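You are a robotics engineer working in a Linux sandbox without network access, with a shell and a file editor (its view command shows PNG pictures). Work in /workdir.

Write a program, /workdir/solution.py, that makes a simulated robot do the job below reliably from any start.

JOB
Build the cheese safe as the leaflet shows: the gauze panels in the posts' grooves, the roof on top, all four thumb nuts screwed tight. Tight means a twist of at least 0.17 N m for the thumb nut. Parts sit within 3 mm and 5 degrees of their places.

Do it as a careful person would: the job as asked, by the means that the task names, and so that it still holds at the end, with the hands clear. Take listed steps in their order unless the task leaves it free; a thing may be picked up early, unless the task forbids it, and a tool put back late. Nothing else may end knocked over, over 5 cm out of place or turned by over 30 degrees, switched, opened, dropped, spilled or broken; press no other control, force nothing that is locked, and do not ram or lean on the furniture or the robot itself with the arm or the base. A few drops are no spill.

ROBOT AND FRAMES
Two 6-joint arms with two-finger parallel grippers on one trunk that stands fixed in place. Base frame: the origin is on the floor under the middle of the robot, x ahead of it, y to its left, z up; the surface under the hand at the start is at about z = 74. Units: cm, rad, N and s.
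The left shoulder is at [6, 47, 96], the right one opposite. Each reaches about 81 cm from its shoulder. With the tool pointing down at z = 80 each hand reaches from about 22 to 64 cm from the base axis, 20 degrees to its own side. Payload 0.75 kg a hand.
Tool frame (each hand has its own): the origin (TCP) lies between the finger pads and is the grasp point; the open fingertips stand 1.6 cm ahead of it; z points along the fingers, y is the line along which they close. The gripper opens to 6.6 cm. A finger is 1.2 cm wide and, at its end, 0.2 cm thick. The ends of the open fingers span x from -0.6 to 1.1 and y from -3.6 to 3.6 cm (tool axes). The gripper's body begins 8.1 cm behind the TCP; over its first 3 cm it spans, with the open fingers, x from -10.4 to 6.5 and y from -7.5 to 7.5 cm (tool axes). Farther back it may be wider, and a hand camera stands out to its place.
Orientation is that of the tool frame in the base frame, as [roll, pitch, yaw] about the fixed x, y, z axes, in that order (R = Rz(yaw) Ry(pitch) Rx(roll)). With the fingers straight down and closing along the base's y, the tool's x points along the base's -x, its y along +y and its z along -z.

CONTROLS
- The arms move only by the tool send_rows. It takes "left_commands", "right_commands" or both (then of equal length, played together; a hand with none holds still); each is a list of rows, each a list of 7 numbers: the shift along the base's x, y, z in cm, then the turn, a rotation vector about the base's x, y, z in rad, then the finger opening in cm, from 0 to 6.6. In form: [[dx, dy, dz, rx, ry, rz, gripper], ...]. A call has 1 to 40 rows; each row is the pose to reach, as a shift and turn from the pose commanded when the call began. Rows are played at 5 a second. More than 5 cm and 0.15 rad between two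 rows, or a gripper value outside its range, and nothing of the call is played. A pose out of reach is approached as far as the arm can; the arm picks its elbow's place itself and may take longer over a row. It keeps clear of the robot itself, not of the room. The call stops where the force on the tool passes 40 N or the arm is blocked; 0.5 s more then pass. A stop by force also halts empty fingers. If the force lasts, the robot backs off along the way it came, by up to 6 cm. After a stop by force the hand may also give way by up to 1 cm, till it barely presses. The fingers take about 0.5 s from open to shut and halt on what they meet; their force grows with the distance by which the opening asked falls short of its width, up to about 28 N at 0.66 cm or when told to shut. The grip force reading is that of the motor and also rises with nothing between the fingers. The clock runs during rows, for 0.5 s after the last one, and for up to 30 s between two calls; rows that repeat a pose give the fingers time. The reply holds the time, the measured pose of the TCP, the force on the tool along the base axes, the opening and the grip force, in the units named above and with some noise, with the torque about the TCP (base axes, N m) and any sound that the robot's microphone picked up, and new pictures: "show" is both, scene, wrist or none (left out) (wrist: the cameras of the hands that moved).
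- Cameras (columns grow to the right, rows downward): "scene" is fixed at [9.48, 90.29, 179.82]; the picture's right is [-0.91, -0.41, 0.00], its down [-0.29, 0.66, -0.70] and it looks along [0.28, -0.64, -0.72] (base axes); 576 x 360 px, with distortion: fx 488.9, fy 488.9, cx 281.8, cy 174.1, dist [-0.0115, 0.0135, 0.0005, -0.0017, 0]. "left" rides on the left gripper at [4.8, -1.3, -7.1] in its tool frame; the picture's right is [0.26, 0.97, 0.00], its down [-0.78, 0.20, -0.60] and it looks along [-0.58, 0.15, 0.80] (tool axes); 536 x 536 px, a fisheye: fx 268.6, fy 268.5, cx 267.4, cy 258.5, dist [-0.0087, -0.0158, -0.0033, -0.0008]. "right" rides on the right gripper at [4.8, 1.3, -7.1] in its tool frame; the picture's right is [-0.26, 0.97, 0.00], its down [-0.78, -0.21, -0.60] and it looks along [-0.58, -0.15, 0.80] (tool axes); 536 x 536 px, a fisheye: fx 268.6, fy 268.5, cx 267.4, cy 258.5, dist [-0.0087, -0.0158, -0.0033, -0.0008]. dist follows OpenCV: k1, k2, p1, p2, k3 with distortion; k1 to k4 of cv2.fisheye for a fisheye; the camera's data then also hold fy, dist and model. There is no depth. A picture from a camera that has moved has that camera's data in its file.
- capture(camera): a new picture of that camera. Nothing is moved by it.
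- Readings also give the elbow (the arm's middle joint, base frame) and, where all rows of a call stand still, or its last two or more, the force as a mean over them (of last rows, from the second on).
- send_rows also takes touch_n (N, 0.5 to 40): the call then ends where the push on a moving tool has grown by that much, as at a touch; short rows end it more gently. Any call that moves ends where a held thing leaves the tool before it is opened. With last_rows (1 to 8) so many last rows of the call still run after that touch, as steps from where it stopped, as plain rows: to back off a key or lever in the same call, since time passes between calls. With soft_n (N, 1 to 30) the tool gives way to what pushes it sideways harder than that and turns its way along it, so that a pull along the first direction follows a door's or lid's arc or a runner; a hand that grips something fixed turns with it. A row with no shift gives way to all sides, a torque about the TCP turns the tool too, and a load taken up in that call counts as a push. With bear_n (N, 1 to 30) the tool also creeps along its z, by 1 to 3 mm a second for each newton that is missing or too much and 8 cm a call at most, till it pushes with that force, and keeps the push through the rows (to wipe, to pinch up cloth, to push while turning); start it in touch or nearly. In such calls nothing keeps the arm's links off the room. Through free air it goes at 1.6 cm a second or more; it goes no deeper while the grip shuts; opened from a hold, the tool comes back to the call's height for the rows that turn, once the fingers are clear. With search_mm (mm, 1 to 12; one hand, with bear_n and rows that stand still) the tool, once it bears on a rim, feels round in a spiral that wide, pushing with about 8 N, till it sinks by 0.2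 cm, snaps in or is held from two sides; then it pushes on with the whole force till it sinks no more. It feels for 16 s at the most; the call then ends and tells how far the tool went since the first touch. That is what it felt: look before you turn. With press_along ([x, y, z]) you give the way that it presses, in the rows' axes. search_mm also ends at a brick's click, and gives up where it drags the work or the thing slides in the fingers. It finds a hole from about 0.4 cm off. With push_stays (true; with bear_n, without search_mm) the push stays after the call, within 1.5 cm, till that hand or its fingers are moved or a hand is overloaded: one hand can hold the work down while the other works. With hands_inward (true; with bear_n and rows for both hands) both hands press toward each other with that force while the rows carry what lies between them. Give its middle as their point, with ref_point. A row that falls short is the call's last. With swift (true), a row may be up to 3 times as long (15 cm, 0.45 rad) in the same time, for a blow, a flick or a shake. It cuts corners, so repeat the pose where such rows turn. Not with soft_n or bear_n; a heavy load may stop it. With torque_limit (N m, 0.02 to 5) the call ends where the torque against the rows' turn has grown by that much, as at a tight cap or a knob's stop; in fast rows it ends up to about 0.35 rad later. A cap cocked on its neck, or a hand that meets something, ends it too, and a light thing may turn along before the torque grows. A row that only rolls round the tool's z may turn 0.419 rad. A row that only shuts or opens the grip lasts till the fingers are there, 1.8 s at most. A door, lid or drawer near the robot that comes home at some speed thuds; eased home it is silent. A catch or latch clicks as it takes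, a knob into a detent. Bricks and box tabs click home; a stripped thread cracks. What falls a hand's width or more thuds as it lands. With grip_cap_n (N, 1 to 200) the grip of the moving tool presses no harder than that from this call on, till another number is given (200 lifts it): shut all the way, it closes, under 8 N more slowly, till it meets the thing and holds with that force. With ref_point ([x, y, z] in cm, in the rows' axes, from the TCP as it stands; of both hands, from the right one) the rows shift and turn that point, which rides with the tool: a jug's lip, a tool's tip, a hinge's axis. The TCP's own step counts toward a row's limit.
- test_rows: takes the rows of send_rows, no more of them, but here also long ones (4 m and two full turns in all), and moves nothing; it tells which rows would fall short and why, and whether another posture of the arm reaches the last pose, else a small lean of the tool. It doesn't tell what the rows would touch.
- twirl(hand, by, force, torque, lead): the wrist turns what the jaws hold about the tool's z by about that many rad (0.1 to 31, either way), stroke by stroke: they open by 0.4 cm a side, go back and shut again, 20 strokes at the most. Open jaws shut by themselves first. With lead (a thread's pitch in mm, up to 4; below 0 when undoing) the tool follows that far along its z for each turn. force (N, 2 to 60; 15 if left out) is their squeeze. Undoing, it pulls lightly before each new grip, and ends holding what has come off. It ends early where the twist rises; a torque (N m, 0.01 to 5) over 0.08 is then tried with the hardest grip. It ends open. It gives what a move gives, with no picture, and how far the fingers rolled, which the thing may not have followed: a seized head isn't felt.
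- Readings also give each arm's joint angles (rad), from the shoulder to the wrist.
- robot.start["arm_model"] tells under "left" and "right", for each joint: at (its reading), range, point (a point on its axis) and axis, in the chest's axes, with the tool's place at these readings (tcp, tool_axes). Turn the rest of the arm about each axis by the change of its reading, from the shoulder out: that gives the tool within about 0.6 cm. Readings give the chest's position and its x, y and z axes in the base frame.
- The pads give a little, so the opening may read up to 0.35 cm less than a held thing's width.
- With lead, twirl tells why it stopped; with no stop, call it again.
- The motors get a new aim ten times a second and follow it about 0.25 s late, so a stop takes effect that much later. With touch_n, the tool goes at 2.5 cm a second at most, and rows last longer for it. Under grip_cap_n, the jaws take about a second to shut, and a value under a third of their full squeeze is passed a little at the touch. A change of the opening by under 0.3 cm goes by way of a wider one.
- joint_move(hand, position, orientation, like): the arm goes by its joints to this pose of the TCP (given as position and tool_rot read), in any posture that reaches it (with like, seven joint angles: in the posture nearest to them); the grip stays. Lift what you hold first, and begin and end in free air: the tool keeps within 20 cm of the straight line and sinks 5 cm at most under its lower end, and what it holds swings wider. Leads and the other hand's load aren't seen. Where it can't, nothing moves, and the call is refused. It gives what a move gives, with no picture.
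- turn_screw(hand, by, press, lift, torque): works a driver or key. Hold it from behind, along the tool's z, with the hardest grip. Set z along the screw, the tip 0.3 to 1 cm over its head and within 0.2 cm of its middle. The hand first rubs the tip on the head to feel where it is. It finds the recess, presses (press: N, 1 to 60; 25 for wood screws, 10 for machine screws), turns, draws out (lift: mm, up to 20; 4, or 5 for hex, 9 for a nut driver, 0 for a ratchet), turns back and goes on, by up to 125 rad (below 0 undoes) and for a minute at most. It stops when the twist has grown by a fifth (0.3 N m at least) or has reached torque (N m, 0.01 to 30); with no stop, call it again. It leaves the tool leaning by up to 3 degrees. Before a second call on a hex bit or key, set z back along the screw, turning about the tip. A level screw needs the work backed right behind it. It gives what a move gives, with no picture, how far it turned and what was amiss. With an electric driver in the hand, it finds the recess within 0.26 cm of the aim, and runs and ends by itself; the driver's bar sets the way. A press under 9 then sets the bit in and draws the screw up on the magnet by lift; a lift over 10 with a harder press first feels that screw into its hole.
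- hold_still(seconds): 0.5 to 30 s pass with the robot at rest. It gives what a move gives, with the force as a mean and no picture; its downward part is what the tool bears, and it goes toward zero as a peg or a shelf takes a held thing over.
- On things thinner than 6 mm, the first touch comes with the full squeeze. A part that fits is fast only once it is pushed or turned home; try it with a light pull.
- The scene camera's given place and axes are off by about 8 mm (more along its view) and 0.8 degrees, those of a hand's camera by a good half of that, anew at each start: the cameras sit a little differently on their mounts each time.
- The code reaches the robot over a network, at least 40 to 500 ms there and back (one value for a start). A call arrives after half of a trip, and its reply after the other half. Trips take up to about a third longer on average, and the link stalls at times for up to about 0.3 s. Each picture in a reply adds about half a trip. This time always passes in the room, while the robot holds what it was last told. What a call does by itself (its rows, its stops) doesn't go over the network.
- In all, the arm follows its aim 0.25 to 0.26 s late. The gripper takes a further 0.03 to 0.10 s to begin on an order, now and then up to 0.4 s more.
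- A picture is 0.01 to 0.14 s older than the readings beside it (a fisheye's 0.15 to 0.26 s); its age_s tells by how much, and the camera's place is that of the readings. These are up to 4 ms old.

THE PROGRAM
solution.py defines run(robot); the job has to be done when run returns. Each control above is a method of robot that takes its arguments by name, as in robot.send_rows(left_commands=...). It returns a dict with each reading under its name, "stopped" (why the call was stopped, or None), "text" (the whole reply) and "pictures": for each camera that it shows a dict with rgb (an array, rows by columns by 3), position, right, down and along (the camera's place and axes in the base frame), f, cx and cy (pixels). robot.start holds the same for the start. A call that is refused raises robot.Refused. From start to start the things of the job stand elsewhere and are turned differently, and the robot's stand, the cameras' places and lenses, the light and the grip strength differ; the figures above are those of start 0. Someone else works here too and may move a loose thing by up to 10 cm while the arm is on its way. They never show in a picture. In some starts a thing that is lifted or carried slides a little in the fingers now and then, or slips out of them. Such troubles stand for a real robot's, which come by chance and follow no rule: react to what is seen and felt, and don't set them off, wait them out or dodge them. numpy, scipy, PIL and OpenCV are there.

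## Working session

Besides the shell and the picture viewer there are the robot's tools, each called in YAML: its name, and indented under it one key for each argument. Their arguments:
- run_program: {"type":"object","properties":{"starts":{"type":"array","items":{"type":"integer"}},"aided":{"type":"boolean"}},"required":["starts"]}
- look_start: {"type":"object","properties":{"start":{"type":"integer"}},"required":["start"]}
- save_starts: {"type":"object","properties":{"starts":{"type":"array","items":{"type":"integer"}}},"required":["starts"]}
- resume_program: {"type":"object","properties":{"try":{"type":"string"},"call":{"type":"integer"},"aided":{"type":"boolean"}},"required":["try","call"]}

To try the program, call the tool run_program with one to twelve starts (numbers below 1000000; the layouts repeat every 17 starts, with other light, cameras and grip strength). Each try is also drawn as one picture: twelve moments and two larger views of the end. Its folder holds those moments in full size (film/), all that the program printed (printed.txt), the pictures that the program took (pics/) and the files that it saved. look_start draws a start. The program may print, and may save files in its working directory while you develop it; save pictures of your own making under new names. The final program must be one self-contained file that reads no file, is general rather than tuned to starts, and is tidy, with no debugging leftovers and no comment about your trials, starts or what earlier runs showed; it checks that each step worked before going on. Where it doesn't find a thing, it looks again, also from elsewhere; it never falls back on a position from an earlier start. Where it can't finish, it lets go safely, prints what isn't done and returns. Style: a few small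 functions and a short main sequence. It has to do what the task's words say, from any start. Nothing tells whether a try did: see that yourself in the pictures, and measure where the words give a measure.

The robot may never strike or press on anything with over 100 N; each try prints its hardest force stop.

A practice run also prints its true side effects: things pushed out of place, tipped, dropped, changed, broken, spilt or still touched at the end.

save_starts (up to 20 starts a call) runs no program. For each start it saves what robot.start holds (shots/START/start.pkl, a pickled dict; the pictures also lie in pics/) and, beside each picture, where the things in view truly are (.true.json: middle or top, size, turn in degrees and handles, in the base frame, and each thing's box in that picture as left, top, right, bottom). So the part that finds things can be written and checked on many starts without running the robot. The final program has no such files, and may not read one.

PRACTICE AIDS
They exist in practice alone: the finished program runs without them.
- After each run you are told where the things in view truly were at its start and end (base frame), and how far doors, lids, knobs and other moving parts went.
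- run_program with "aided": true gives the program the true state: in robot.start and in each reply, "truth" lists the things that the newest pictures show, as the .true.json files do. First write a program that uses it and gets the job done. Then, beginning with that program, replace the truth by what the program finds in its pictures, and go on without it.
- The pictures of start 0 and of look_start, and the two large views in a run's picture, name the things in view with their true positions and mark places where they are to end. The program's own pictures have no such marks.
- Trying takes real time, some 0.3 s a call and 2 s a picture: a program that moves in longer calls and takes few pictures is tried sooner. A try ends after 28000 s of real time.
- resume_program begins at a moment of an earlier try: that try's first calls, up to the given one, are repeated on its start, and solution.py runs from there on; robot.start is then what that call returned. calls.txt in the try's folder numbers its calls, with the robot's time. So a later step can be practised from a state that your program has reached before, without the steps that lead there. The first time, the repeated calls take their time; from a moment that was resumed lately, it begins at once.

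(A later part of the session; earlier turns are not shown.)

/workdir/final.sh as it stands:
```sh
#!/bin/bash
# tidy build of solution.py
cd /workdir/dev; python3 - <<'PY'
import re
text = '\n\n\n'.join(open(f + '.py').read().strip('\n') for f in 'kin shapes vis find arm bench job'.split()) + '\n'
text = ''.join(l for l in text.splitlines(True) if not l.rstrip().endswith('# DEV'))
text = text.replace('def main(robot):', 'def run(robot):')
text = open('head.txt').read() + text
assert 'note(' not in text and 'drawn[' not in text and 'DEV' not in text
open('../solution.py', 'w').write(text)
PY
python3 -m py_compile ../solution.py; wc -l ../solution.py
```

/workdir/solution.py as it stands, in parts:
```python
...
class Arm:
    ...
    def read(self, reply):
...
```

run_program:
  starts: [170,122,73,124,125,131,134,143]
  aided: true

```text
start 170: the program ran to its end; ended at 267 s after 80 calls; force stops 0; side effects: none; picture: runs/041_start170/film.png
truly, at the start (base frame, cm): cheese safe base middle [55.5, 5.8, 75.0], turned 37.0 degrees; corner post middle [60.2, 42.3, 81.0], turned -70.0 degrees; corner post middle [62.2, 37.1, 81.0], turned -70.0 degrees; corner post middle [64.1, 31.9, 81.0], turned -70.0 degrees; corner post middle [66.0, 26.8, 81.0], turned -70.0 degrees; short gauze panel middle [35.6, 37.7, 79.3], turned -89.0 degrees; long gauze panel middle [40.4, 37.8, 79.3], turned -89.0 degrees; short gauze panel middle [45.2, 37.8, 79.3], turned -89.0 degrees; long gauze panel middle [50.0, 37.9, 79.3], turned -89.0 degrees; cheese safe roof middle [47.3, -25.9, 75.9], turned -89.0 degrees; thumb nut middle [59.4, -44.6, 74.6], turned 158.0 degrees; thumb nut middle [69.2, -36.6, 74.6], turned 56.0 degrees; thumb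 nut middle [60.8, -26.6, 74.6], turned 90.0 degrees; thumb nut middle [66.4, -17.0, 74.6], turned 175.0 degrees
truly, at the end (base frame, cm): cheese safe base middle [38.8, 14.1, 75.0], turned 76.0 degrees; corner post middle [43.1, 4.3, 81.0], turned 76.0 degrees; corner post middle [47.2, 20.7, 81.0], turned 165.0 degrees; corner post middle [30.4, 7.5, 81.0], turned -15.0 degrees; corner post middle [34.6, 23.9, 81.0], turned -104.0 degrees; short gauze panel middle [35.6, 37.7, 79.3], turned -89.0 degrees; long gauze panel middle [40.4, 37.8, 79.3], turned -89.0 degrees; short gauze panel middle [45.2, 37.8, 79.3], turned -89.0 degrees; long gauze panel middle [50.0, 37.9, 79.3], turned -89.0 degrees; cheese safe roof middle [47.3, -25.9, 75.9], turned -89.0 degrees; thumb nut middle [59.4, -44.6, 74.6], turned 158.0 degrees; thumb nut middle [69.2, -36.6, 74.6], turned 56.0 degrees; thumb nut middle [60.8, -26.6, 74.6], turned 90.0 degrees; thumb nut middle [66.4, -17.0, 74.6], turned 175.0 degrees; panel holder middle [42.8, 37.8, 75.1], turned -89.0 degrees
calls 80 clock 266 real 346 in calls 320

start 122: the program ran to its end; ended at 233 s after 62 calls; force stops 0; side effects: none; picture: runs/041_start122/film.png
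truly, at the start (base frame, cm): cheese safe base middle [41.9, 4.4, 75.0], turned 35.0 degrees; corner post middle [58.8, 42.5, 81.0], turned -109.0 degrees; corner post middle [57.0, 37.3, 81.0], turned -109.0 degrees; corner post middle [55.2, 32.1, 81.0], turned -109.0 degrees; corner post middle [53.4, 26.9, 81.0], turned -109.0 degrees; short gauze panel middle [29.5, 32.9, 79.3], turned -94.0 degrees; long gauze panel middle [34.3, 32.6, 79.3], turned -94.0 degrees; short gauze panel middle [39.1, 32.3, 79.3], turned -94.0 degrees; long gauze panel middle [43.9, 32.0, 79.3], turned -94.0 degrees; cheese safe roof middle [38.7, -26.2, 75.9], turned -74.0 degrees; thumb nut middle [62.8, -41.6, 74.6], turned 165.0 degrees; thumb nut middle [49.0, -43.8, 74.6], turned 72.0 degrees; thumb nut middle [61.2, -32.5, 74.6], turned -86.0 degrees; thumb nut middle [59.6, -21.7, 74.6], turned -90.0 degrees; panel holder middle [36.7, 32.4, 75.1], turned -94.0 degrees; post holder middle [56.1, 34.7, 75.0], turned -109.0 degrees
truly, at the end (base frame, cm): cheese safe base middle [34.9, 5.8, 75.0], turned 73.0 degrees; corner post middle [43.6, 12.0, 81.0], turned 163.0 degrees; corner post middle [31.2, 15.8, 81.0], turned -107.0 degrees; corner post middle [26.3, -0.5, 81.0], turned -17.0 degrees; corner post middle [38.7, -4.3, 81.0], turned 73.0 degrees; short gauze panel middle [29.5, 32.9, 79.3], turned -94.0 degrees; long gauze panel middle [34.3, 32.6, 79.3], turned -94.0 degrees; short gauze panel middle [39.1, 32.3, 79.3], turned -94.0 degrees; long gauze panel middle [43.9, 32.0, 79.3], turned -94.0 degrees; cheese safe roof middle [38.7, -26.2, 75.9], turned -74.0 degrees; thumb nut middle [62.8, -41.6, 74.6], turned 165.0 degrees; thumb nut middle [49.0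, -43.8, 74.6], turned 72.0 degrees; thumb nut middle [61.2, -32.5, 74.6], turned -86.0 degrees; panel holder middle [36.7, 32.4, 75.1], turned -94.0 degrees; post holder middle [56.1, 34.7, 75.0], turned -109.0 degrees
calls 62 clock 233 real 324 in calls 302

start 73: the program ran to its end; ended at 295 s after 85 calls; force stops 0; side effects: none; picture: runs/041_start73/film.png
truly, at the start (base frame, cm): cheese safe base middle [43.6, -2.5, 75.0], turned -118.0 degrees; corner post middle [61.9, 24.9, 81.0], turned -93.0 degrees; corner post middle [61.6, 19.4, 81.0], turned -93.0 degrees; corner post middle [61.4, 13.9, 81.0], turned -93.0 degrees; corner post middle [61.1, 8.4, 81.0], turned -93.0 degrees; short gauze panel middle [32.7, 24.4, 79.3], turned -71.0 degrees; long gauze panel middle [37.2, 25.9, 79.3], turned -71.0 degrees; short gauze panel middle [41.8, 27.5, 79.3], turned -71.0 degrees; long gauze panel middle [46.3, 29.0, 79.3], turned -71.0 degrees; cheese safe roof middle [41.2, -31.7, 75.9], turned 88.0 degrees; thumb nut middle [61.2, -6.0, 74.6], turned -62.0 degrees; thumb nut middle [57.9, -51.4, 74.6], turned 73.0 degrees; thumb nut middle [51.6, -48.3, 74.6], turned 43.0 degrees; thumb nut middle [62.6, -17.1, 74.6], turned 124.0 degrees; leaflet middle [77.9, -15.7, 87.3], turned -90.0 degrees
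truly, at the end (base frame, cm): cheese safe base middle [33.6, 4.4, 75.0], turned -98.0 degrees; corner post middle [38.8, -4.9, 81.0], turned 82.0 degrees; corner post middle [26.0, -3.2, 81.0], turned -8.0 degrees; corner post middle [41.3, 11.8, 81.0], turned 172.0 degrees; corner post middle [28.4, 13.7, 81.0], turned -100.0 degrees; short gauze panel middle [32.6, 24.6, 79.3], turned -72.0 degrees; long gauze panel middle [37.2, 26.1, 79.3], turned -72.0 degrees; short gauze panel middle [41.8, 27.6, 79.3], turned -72.0 degrees; long gauze panel middle [46.3, 29.1, 79.3], turned -72.0 degrees; cheese safe roof middle [41.2, -31.7, 75.9], turned 88.0 degrees; thumb nut middle [61.2, -6.0, 74.6], turned -62.0 degrees; thumb nut middle [57.9, -51.4, 74.6], turned 73.0 degrees; thumb nut middle [51.6, -48.3, 74.6], turned 43.0 degrees; thumb nut middle [62.6, -17.1, 74.6], turned 124.0 degrees; panel holder middle [39.5, 26.8, 75.1], turned -72.0 degrees
calls 85 clock 295 real 414 in calls 384

start 124: the program ran to its end; ended at 439 s after 116 calls; force stops 0; side effects: none; picture: runs/041_start124/film.png
truly, at the start (base frame, cm): cheese safe base middle [43.6, -2.5, 75.0], turned -118.0 degrees; corner post middle [61.9, 24.9, 81.0], turned -93.0 degrees; corner post middle [61.6, 19.4, 81.0], turned -93.0 degrees; corner post middle [61.4, 13.9, 81.0], turned -93.0 degrees; corner post middle [61.1, 8.4, 81.0], turned -93.0 degrees; short gauze panel middle [32.7, 24.4, 79.3], turned -71.0 degrees; long gauze panel middle [37.2, 25.9, 79.3], turned -71.0 degrees; short gauze panel middle [41.8, 27.5, 79.3], turned -71.0 degrees; long gauze panel middle [46.3, 29.1, 79.3], turned -71.0 degrees; cheese safe roof middle [41.2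, -31.6, 75.9], turned 88.0 degrees; thumb nut middle [61.2, -5.9, 74.6], turned -62.0 degrees; thumb nut middle [58.0, -51.4, 74.6], turned 73.0 degrees; thumb nut middle [51.6, -48.3, 74.6], turned 43.0 degrees; thumb nut middle [62.6, -17.1, 74.6], turned 124.0 degrees; leaflet middle [77.9, -15.7, 87.3], turned -90.0 degrees
truly, at the end (base frame, cm): cheese safe base middle [33.4, 4.3, 75.0], turned -98.0 degrees; corner post middle [38.6, -5.0, 81.0], turned 81.0 degrees; corner post middle [25.7, -3.2, 81.0], turned -8.0 degrees; corner post middle [41.1, 11.7, 81.0], turned 172.0 degrees; corner post middle [28.2, 13.6, 81.0], turned -98.0 degrees; short gauze panel middle [32.7, 24.5, 79.3], turned -71.0 degrees; long gauze panel middle [37.2, 26.0, 79.3], turned -71.0 degrees; short gauze panel middle [41.8, 27.5, 79.3], turned -71.0 degrees; long gauze panel middle [46.3, 29.1, 79.3], turned -71.0 degrees; cheese safe roof middle [41.2, -31.6, 75.9], turned 88.0 degrees; thumb nut middle [61.2, -5.9, 74.6], turned -62.0 degrees; thumb nut middle [58.0, -51.4, 74.6], turned 73.0 degrees; thumb nut middle [51.6, -48.3, 74.6], turned 43.0 degrees; thumb nut middle [62.6, -17.1, 74.6], turned 124.0 degrees; panel holder middle [39.5, 26.8, 75.1], turned -71.0 degrees
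calls 116 clock 439 real 569 in calls 535

start 125: the program ran to its end; ended at 290 s after 82 calls; force stops 0; side effects: none; picture: runs/041_start125/film.png
truly, at the start (base frame, cm): cheese safe base middle [44.3, 6.8, 75.0], turned 10.0 degrees; corner post middle [62.0, 30.1, 81.0], turned -92.0 degrees; corner post middle [61.8, 24.6, 81.0], turned -92.0 degrees; corner post middle [61.6, 19.1, 81.0], turned -92.0 degrees; corner post middle [61.4, 13.6, 81.0], turned -92.0 degrees; short gauze panel middle [38.0, 28.7, 79.3], turned -85.0 degrees; long gauze panel middle [42.8, 29.1, 79.3], turned -85.0 degrees; short gauze panel middle [47.6, 29.5, 79.3], turned -85.0 degrees; long gauze panel middle [52.3, 29.8, 79.3], turned -85.0 degrees; cheese safe roof middle [48.3, -43.2, 75.9], turned -98.0 degrees; thumb nut middle [66.9, -26.5, 74.6], turned 47.0 degrees; thumb nut middle [67.9, -34.5, 74.6], turned -134.0 degrees; thumb nut middle [47.9, -14.9, 74.6], turned 80.0 degrees; thumb nut middle [55.1, -15.3, 74.6], turned 16.0 degrees; panel holder middle [45.2, 29.3, 75.1], turned -85.0 degrees; post holder middle [61.7, 21.9, 75.0], turned -92.0 degrees
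truly, at the end (base frame, cm): cheese safe base middle [38.3, 5.4, 75.0], turned 79.0 degrees; corner post middle [43.2, -4.2, 81.0], turned 79.0 degrees; corner post middle [30.4, -1.8, 81.0], turned -10.0 degrees; corner post middle [46.3, 12.5, 81.0], turned 169.0 degrees; corner post middle [33.5, 14.9, 81.0], turned -101.0 degrees; short gauze panel middle [38.0, 28.7, 79.3], turned -85.0 degrees; long gauze panel middle [42.8, 29.1, 79.3], turned -85.0 degrees; short gauze panel middle [47.6, 29.5, 79.3], turned -85.0 degrees; long gauze panel middle [52.3, 29.8, 79.3], turned -85.0 degrees; cheese safe roof middle [48.3, -43.2, 75.9], turned -98.0 degrees; thumb nut middle [66.9, -26.5, 74.6], turned 47.0 degrees; thumb nut middle [67.9, -34.5, 74.6], turned -134.0 degrees; thumb nut middle [47.9, -14.9, 74.6], turned 80.0 degrees; thumb nut middle [55.1, -15.3, 74.6], turned 16.0 degrees; panel holder middle [45.2, 29.3, 75.1], turned -85.0 degrees
calls 82 clock 290 real 388 in calls 359

start 131: the program ran to its end; ended at 218 s after 60 calls; force stops 0; side effects: none; picture: runs/041_start131/film.png
truly, at the start (base frame, cm): cheese safe base middle [40.4, 7.1, 75.0], turned 75.0 degrees; corner post middle [58.8, 41.5, 81.0], turned -89.0 degrees; corner post middle [58.9, 36.0, 81.0], turned -89.0 degrees; corner post middle [59.0, 30.5, 81.0], turned -89.0 degrees; corner post middle [59.1, 25.0, 81.0], turned -89.0 degrees; short gauze panel middle [36.1, 31.9, 79.3], turned -86.0 degrees; long gauze panel middle [40.9, 32.2, 79.3], turned -86.0 degrees; short gauze panel middle [45.6, 32.6, 79.3], turned -86.0 degrees; long gauze panel middle [50.4, 32.9, 79.3], turned -86.0 degrees; cheese safe roof middle [39.8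, -32.3, 75.9], turned -113.0 degrees; thumb nut middle [55.3, -19.4, 74.6], turned 174.0 degrees; thumb nut middle [36.2, -14.7, 74.6], turned -25.0 degrees; thumb nut middle [50.5, -14.2, 74.6], turned -123.0 degrees; thumb nut middle [72.4, -25.0, 74.6], turned 24.0 degrees
truly, at the end (base frame, cm): cheese safe base middle [34.1, 6.0, 75.0], turned 75.0 degrees; corner post middle [38.1, -3.9, 81.0], turned 75.0 degrees; corner post middle [25.6, -0.5, 81.0], turned -15.0 degrees; corner post middle [42.6, 12.5, 81.0], turned 165.0 degrees; corner post middle [30.1, 15.9, 81.0], turned -105.0 degrees; short gauze panel middle [36.1, 31.9, 79.3], turned -86.0 degrees; long gauze panel middle [40.9, 32.2, 79.3], turned -86.0 degrees; short gauze panel middle [45.6, 32.6, 79.3], turned -86.0 degrees; long gauze panel middle [50.4, 32.9, 79.3], turned -86.0 degrees; cheese safe roof middle [39.8, -32.3, 75.9], turned -113.0 degrees; thumb nut middle [55.3, -19.4, 74.6], turned 174.0 degrees; thumb nut middle [36.2, -14.7, 74.6], turned -25.0 degrees; thumb nut middle [50.5, -14.2, 74.6], turned -123.0 degrees; thumb nut middle [72.4, -25.0, 74.6], turned 24.0 degrees; panel holder middle [43.3, 32.4, 75.1], turned -86.0 degrees; post holder middle [58.7, 33.3, 75.0], turned -89.0 degrees
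calls 60 clock 218 real 288 in calls 267

start 134: the program ran to its end; ended at 359 s after 99 calls; force stops 0; side effects: none; picture: runs/041_start134/film.png
truly, at the start (base frame, cm): cheese safe base middle [50.1, -5.5, 75.0], turned 8.0 degrees; corner post middle [67.0, 37.5, 81.0], turned -100.0 degrees; corner post middle [66.0, 32.1, 81.0], turned -100.0 degrees; corner post middle [65.1, 26.7, 81.0], turned -100.0 degrees; corner post middle [64.2, 21.2, 81.0], turned -100.0 degrees; short gauze panel middle [38.3, 28.3, 79.3], turned -72.0 degrees; long gauze panel middle [42.9, 29.8, 79.3], turned -72.0 degrees; short gauze panel middle [47.5, 31.2, 79.3], turned -72.0 degrees; long gauze panel middle [52.0, 32.7, 79.3], turned -72.0 degrees; cheese safe roof middle [43.0, -42.2, 75.9], turned 82.0 degrees; thumb nut middle [45.8, -27.1, 74.6], turned 82.0 degrees; thumb nut middle [42.7, -20.5, 74.6], turned -68.0 degrees; thumb nut middle [56.9, -31.9, 74.6], turned -155.0 degrees; thumb nut middle [60.7, -48.2, 74.6], turned -166.0 degrees
truly, at the end (base frame, cm): cheese safe base middle [39.2, 6.9, 75.0], turned 73.0 degrees; corner post middle [42.8, -3.2, 81.0], turned 73.0 degrees; corner post middle [47.9, 13.0, 81.0], turned 163.0 degrees; corner post middle [30.4, 0.7, 81.0], turned -17.0 degrees; corner post middle [35.5, 16.9, 81.0], turned -108.0 degrees; short gauze panel middle [38.3, 28.3, 79.3], turned -72.0 degrees; long gauze panel middle [42.9, 29.8, 79.3], turned -72.0 degrees; short gauze panel middle [47.5, 31.2, 79.3], turned -72.0 degrees; long gauze panel middle [52.0, 32.7, 79.3], turned -72.0 degrees; cheese safe roof middle [43.0, -42.2, 75.9], turned 82.0 degrees; thumb nut middle [45.8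, -27.1, 74.6], turned 82.0 degrees; thumb nut middle [42.7, -20.5, 74.6], turned -68.0 degrees; thumb nut middle [56.9, -31.9, 74.6], turned -155.0 degrees; thumb nut middle [60.7, -48.2, 74.6], turned -166.0 degrees; panel holder middle [45.2, 30.5, 75.1], turned -72.0 degrees
calls 99 clock 359 real 433 in calls 400

start 143: the program ran to its end; ended at 236 s after 68 calls; force stops 0; side effects: none; picture: runs/041_start143/film.png
truly, at the start (base frame, cm): cheese safe base middle [45.8, 17.9, 75.0], turned 120.0 degrees; corner post middle [58.8, 52.5, 81.0], turned -82.0 degrees; corner post middle [59.5, 47.1, 81.0], turned -82.0 degrees; corner post middle [60.3, 41.6, 81.0], turned -82.0 degrees; corner post middle [61.1, 36.2, 81.0], turned -82.0 degrees; short gauze panel middle [31.4, 50.1, 79.3], turned -93.0 degrees; long gauze panel middle [36.2, 49.9, 79.3], turned -93.0 degrees; short gauze panel middle [41.0, 49.7, 79.3], turned -93.0 degrees; long gauze panel middle [45.8, 49.5, 79.3], turned -93.0 degrees; cheese safe roof middle [40.1, -15.7, 75.9], turned -81.0 degrees; thumb nut middle [58.9, -23.2, 74.6], turned -79.0 degrees; thumb nut middle [63.3, 29.8, 74.6], turned 100.0 degrees; thumb nut middle [29.1, 9.5, 74.6], turned -26.0 degrees; thumb nut middle [62.8, -12.4, 74.6], turned 77.0 degrees; panel holder middle [38.6, 49.8, 75.1], turned -93.0 degrees; post holder middle [59.9, 44.4, 75.0], turned -82.0 degrees
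truly, at the end (base frame, cm): cheese safe base middle [33.7, 15.0, 75.0], turned 96.0 degrees; corner post middle [41.1, 7.3, 81.0], turned 97.0 degrees; corner post middle [28.2, 5.9, 81.0], turned 5.0 degrees; corner post middle [39.3, 24.2, 81.0], turned -174.0 degrees; corner post middle [26.3, 22.8, 81.0], turned -84.0 degrees; short gauze panel middle [31.4, 50.1, 79.3], turned -93.0 degrees; long gauze panel middle [36.2, 49.9, 79.3], turned -93.0 degrees; short gauze panel middle [41.0, 49.7, 79.3], turned -93.0 degrees; long gauze panel middle [45.8, 49.5, 79.3], turned -93.0 degrees; cheese safe roof middle [40.1, -15.7, 75.9], turned -81.0 degrees; thumb nut middle [58.9, -23.2, 74.6], turned -79.0 degrees; thumb nut middle [63.3, 29.8, 74.6], turned 100.0 degrees; thumb nut middle [55.0, -14.0, 74.6], turned -55.0 degrees; thumb nut middle [62.8, -12.4, 74.6], turned 77.0 degrees; panel holder middle [38.6, 49.8, 75.1], turned -93.0 degrees; post holder middle [59.8, 44.4, 75.0], turned -82.0 degrees
calls 68 clock 236 real 320 in calls 296
```

```bash
cd /workdir; for d in runs/041_*; do echo $d; grep -c "at post" $d/trace.txt; done; ./final.sh; wc solution.py; python -c "import ast;ast.parse(open('solution.py').read())"; grep -n "DEV\|trace\|truth\|open(" solution.py | head -20
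```

```text
runs/041_start122
12
runs/041_start124
37
runs/041_start125
15
runs/041_start131
12
runs/041_start134
18
runs/041_start143
12
runs/041_start170
12
runs/041_start73
20
1655 ../solution.py
 1655 10870 80092 solution.py
```

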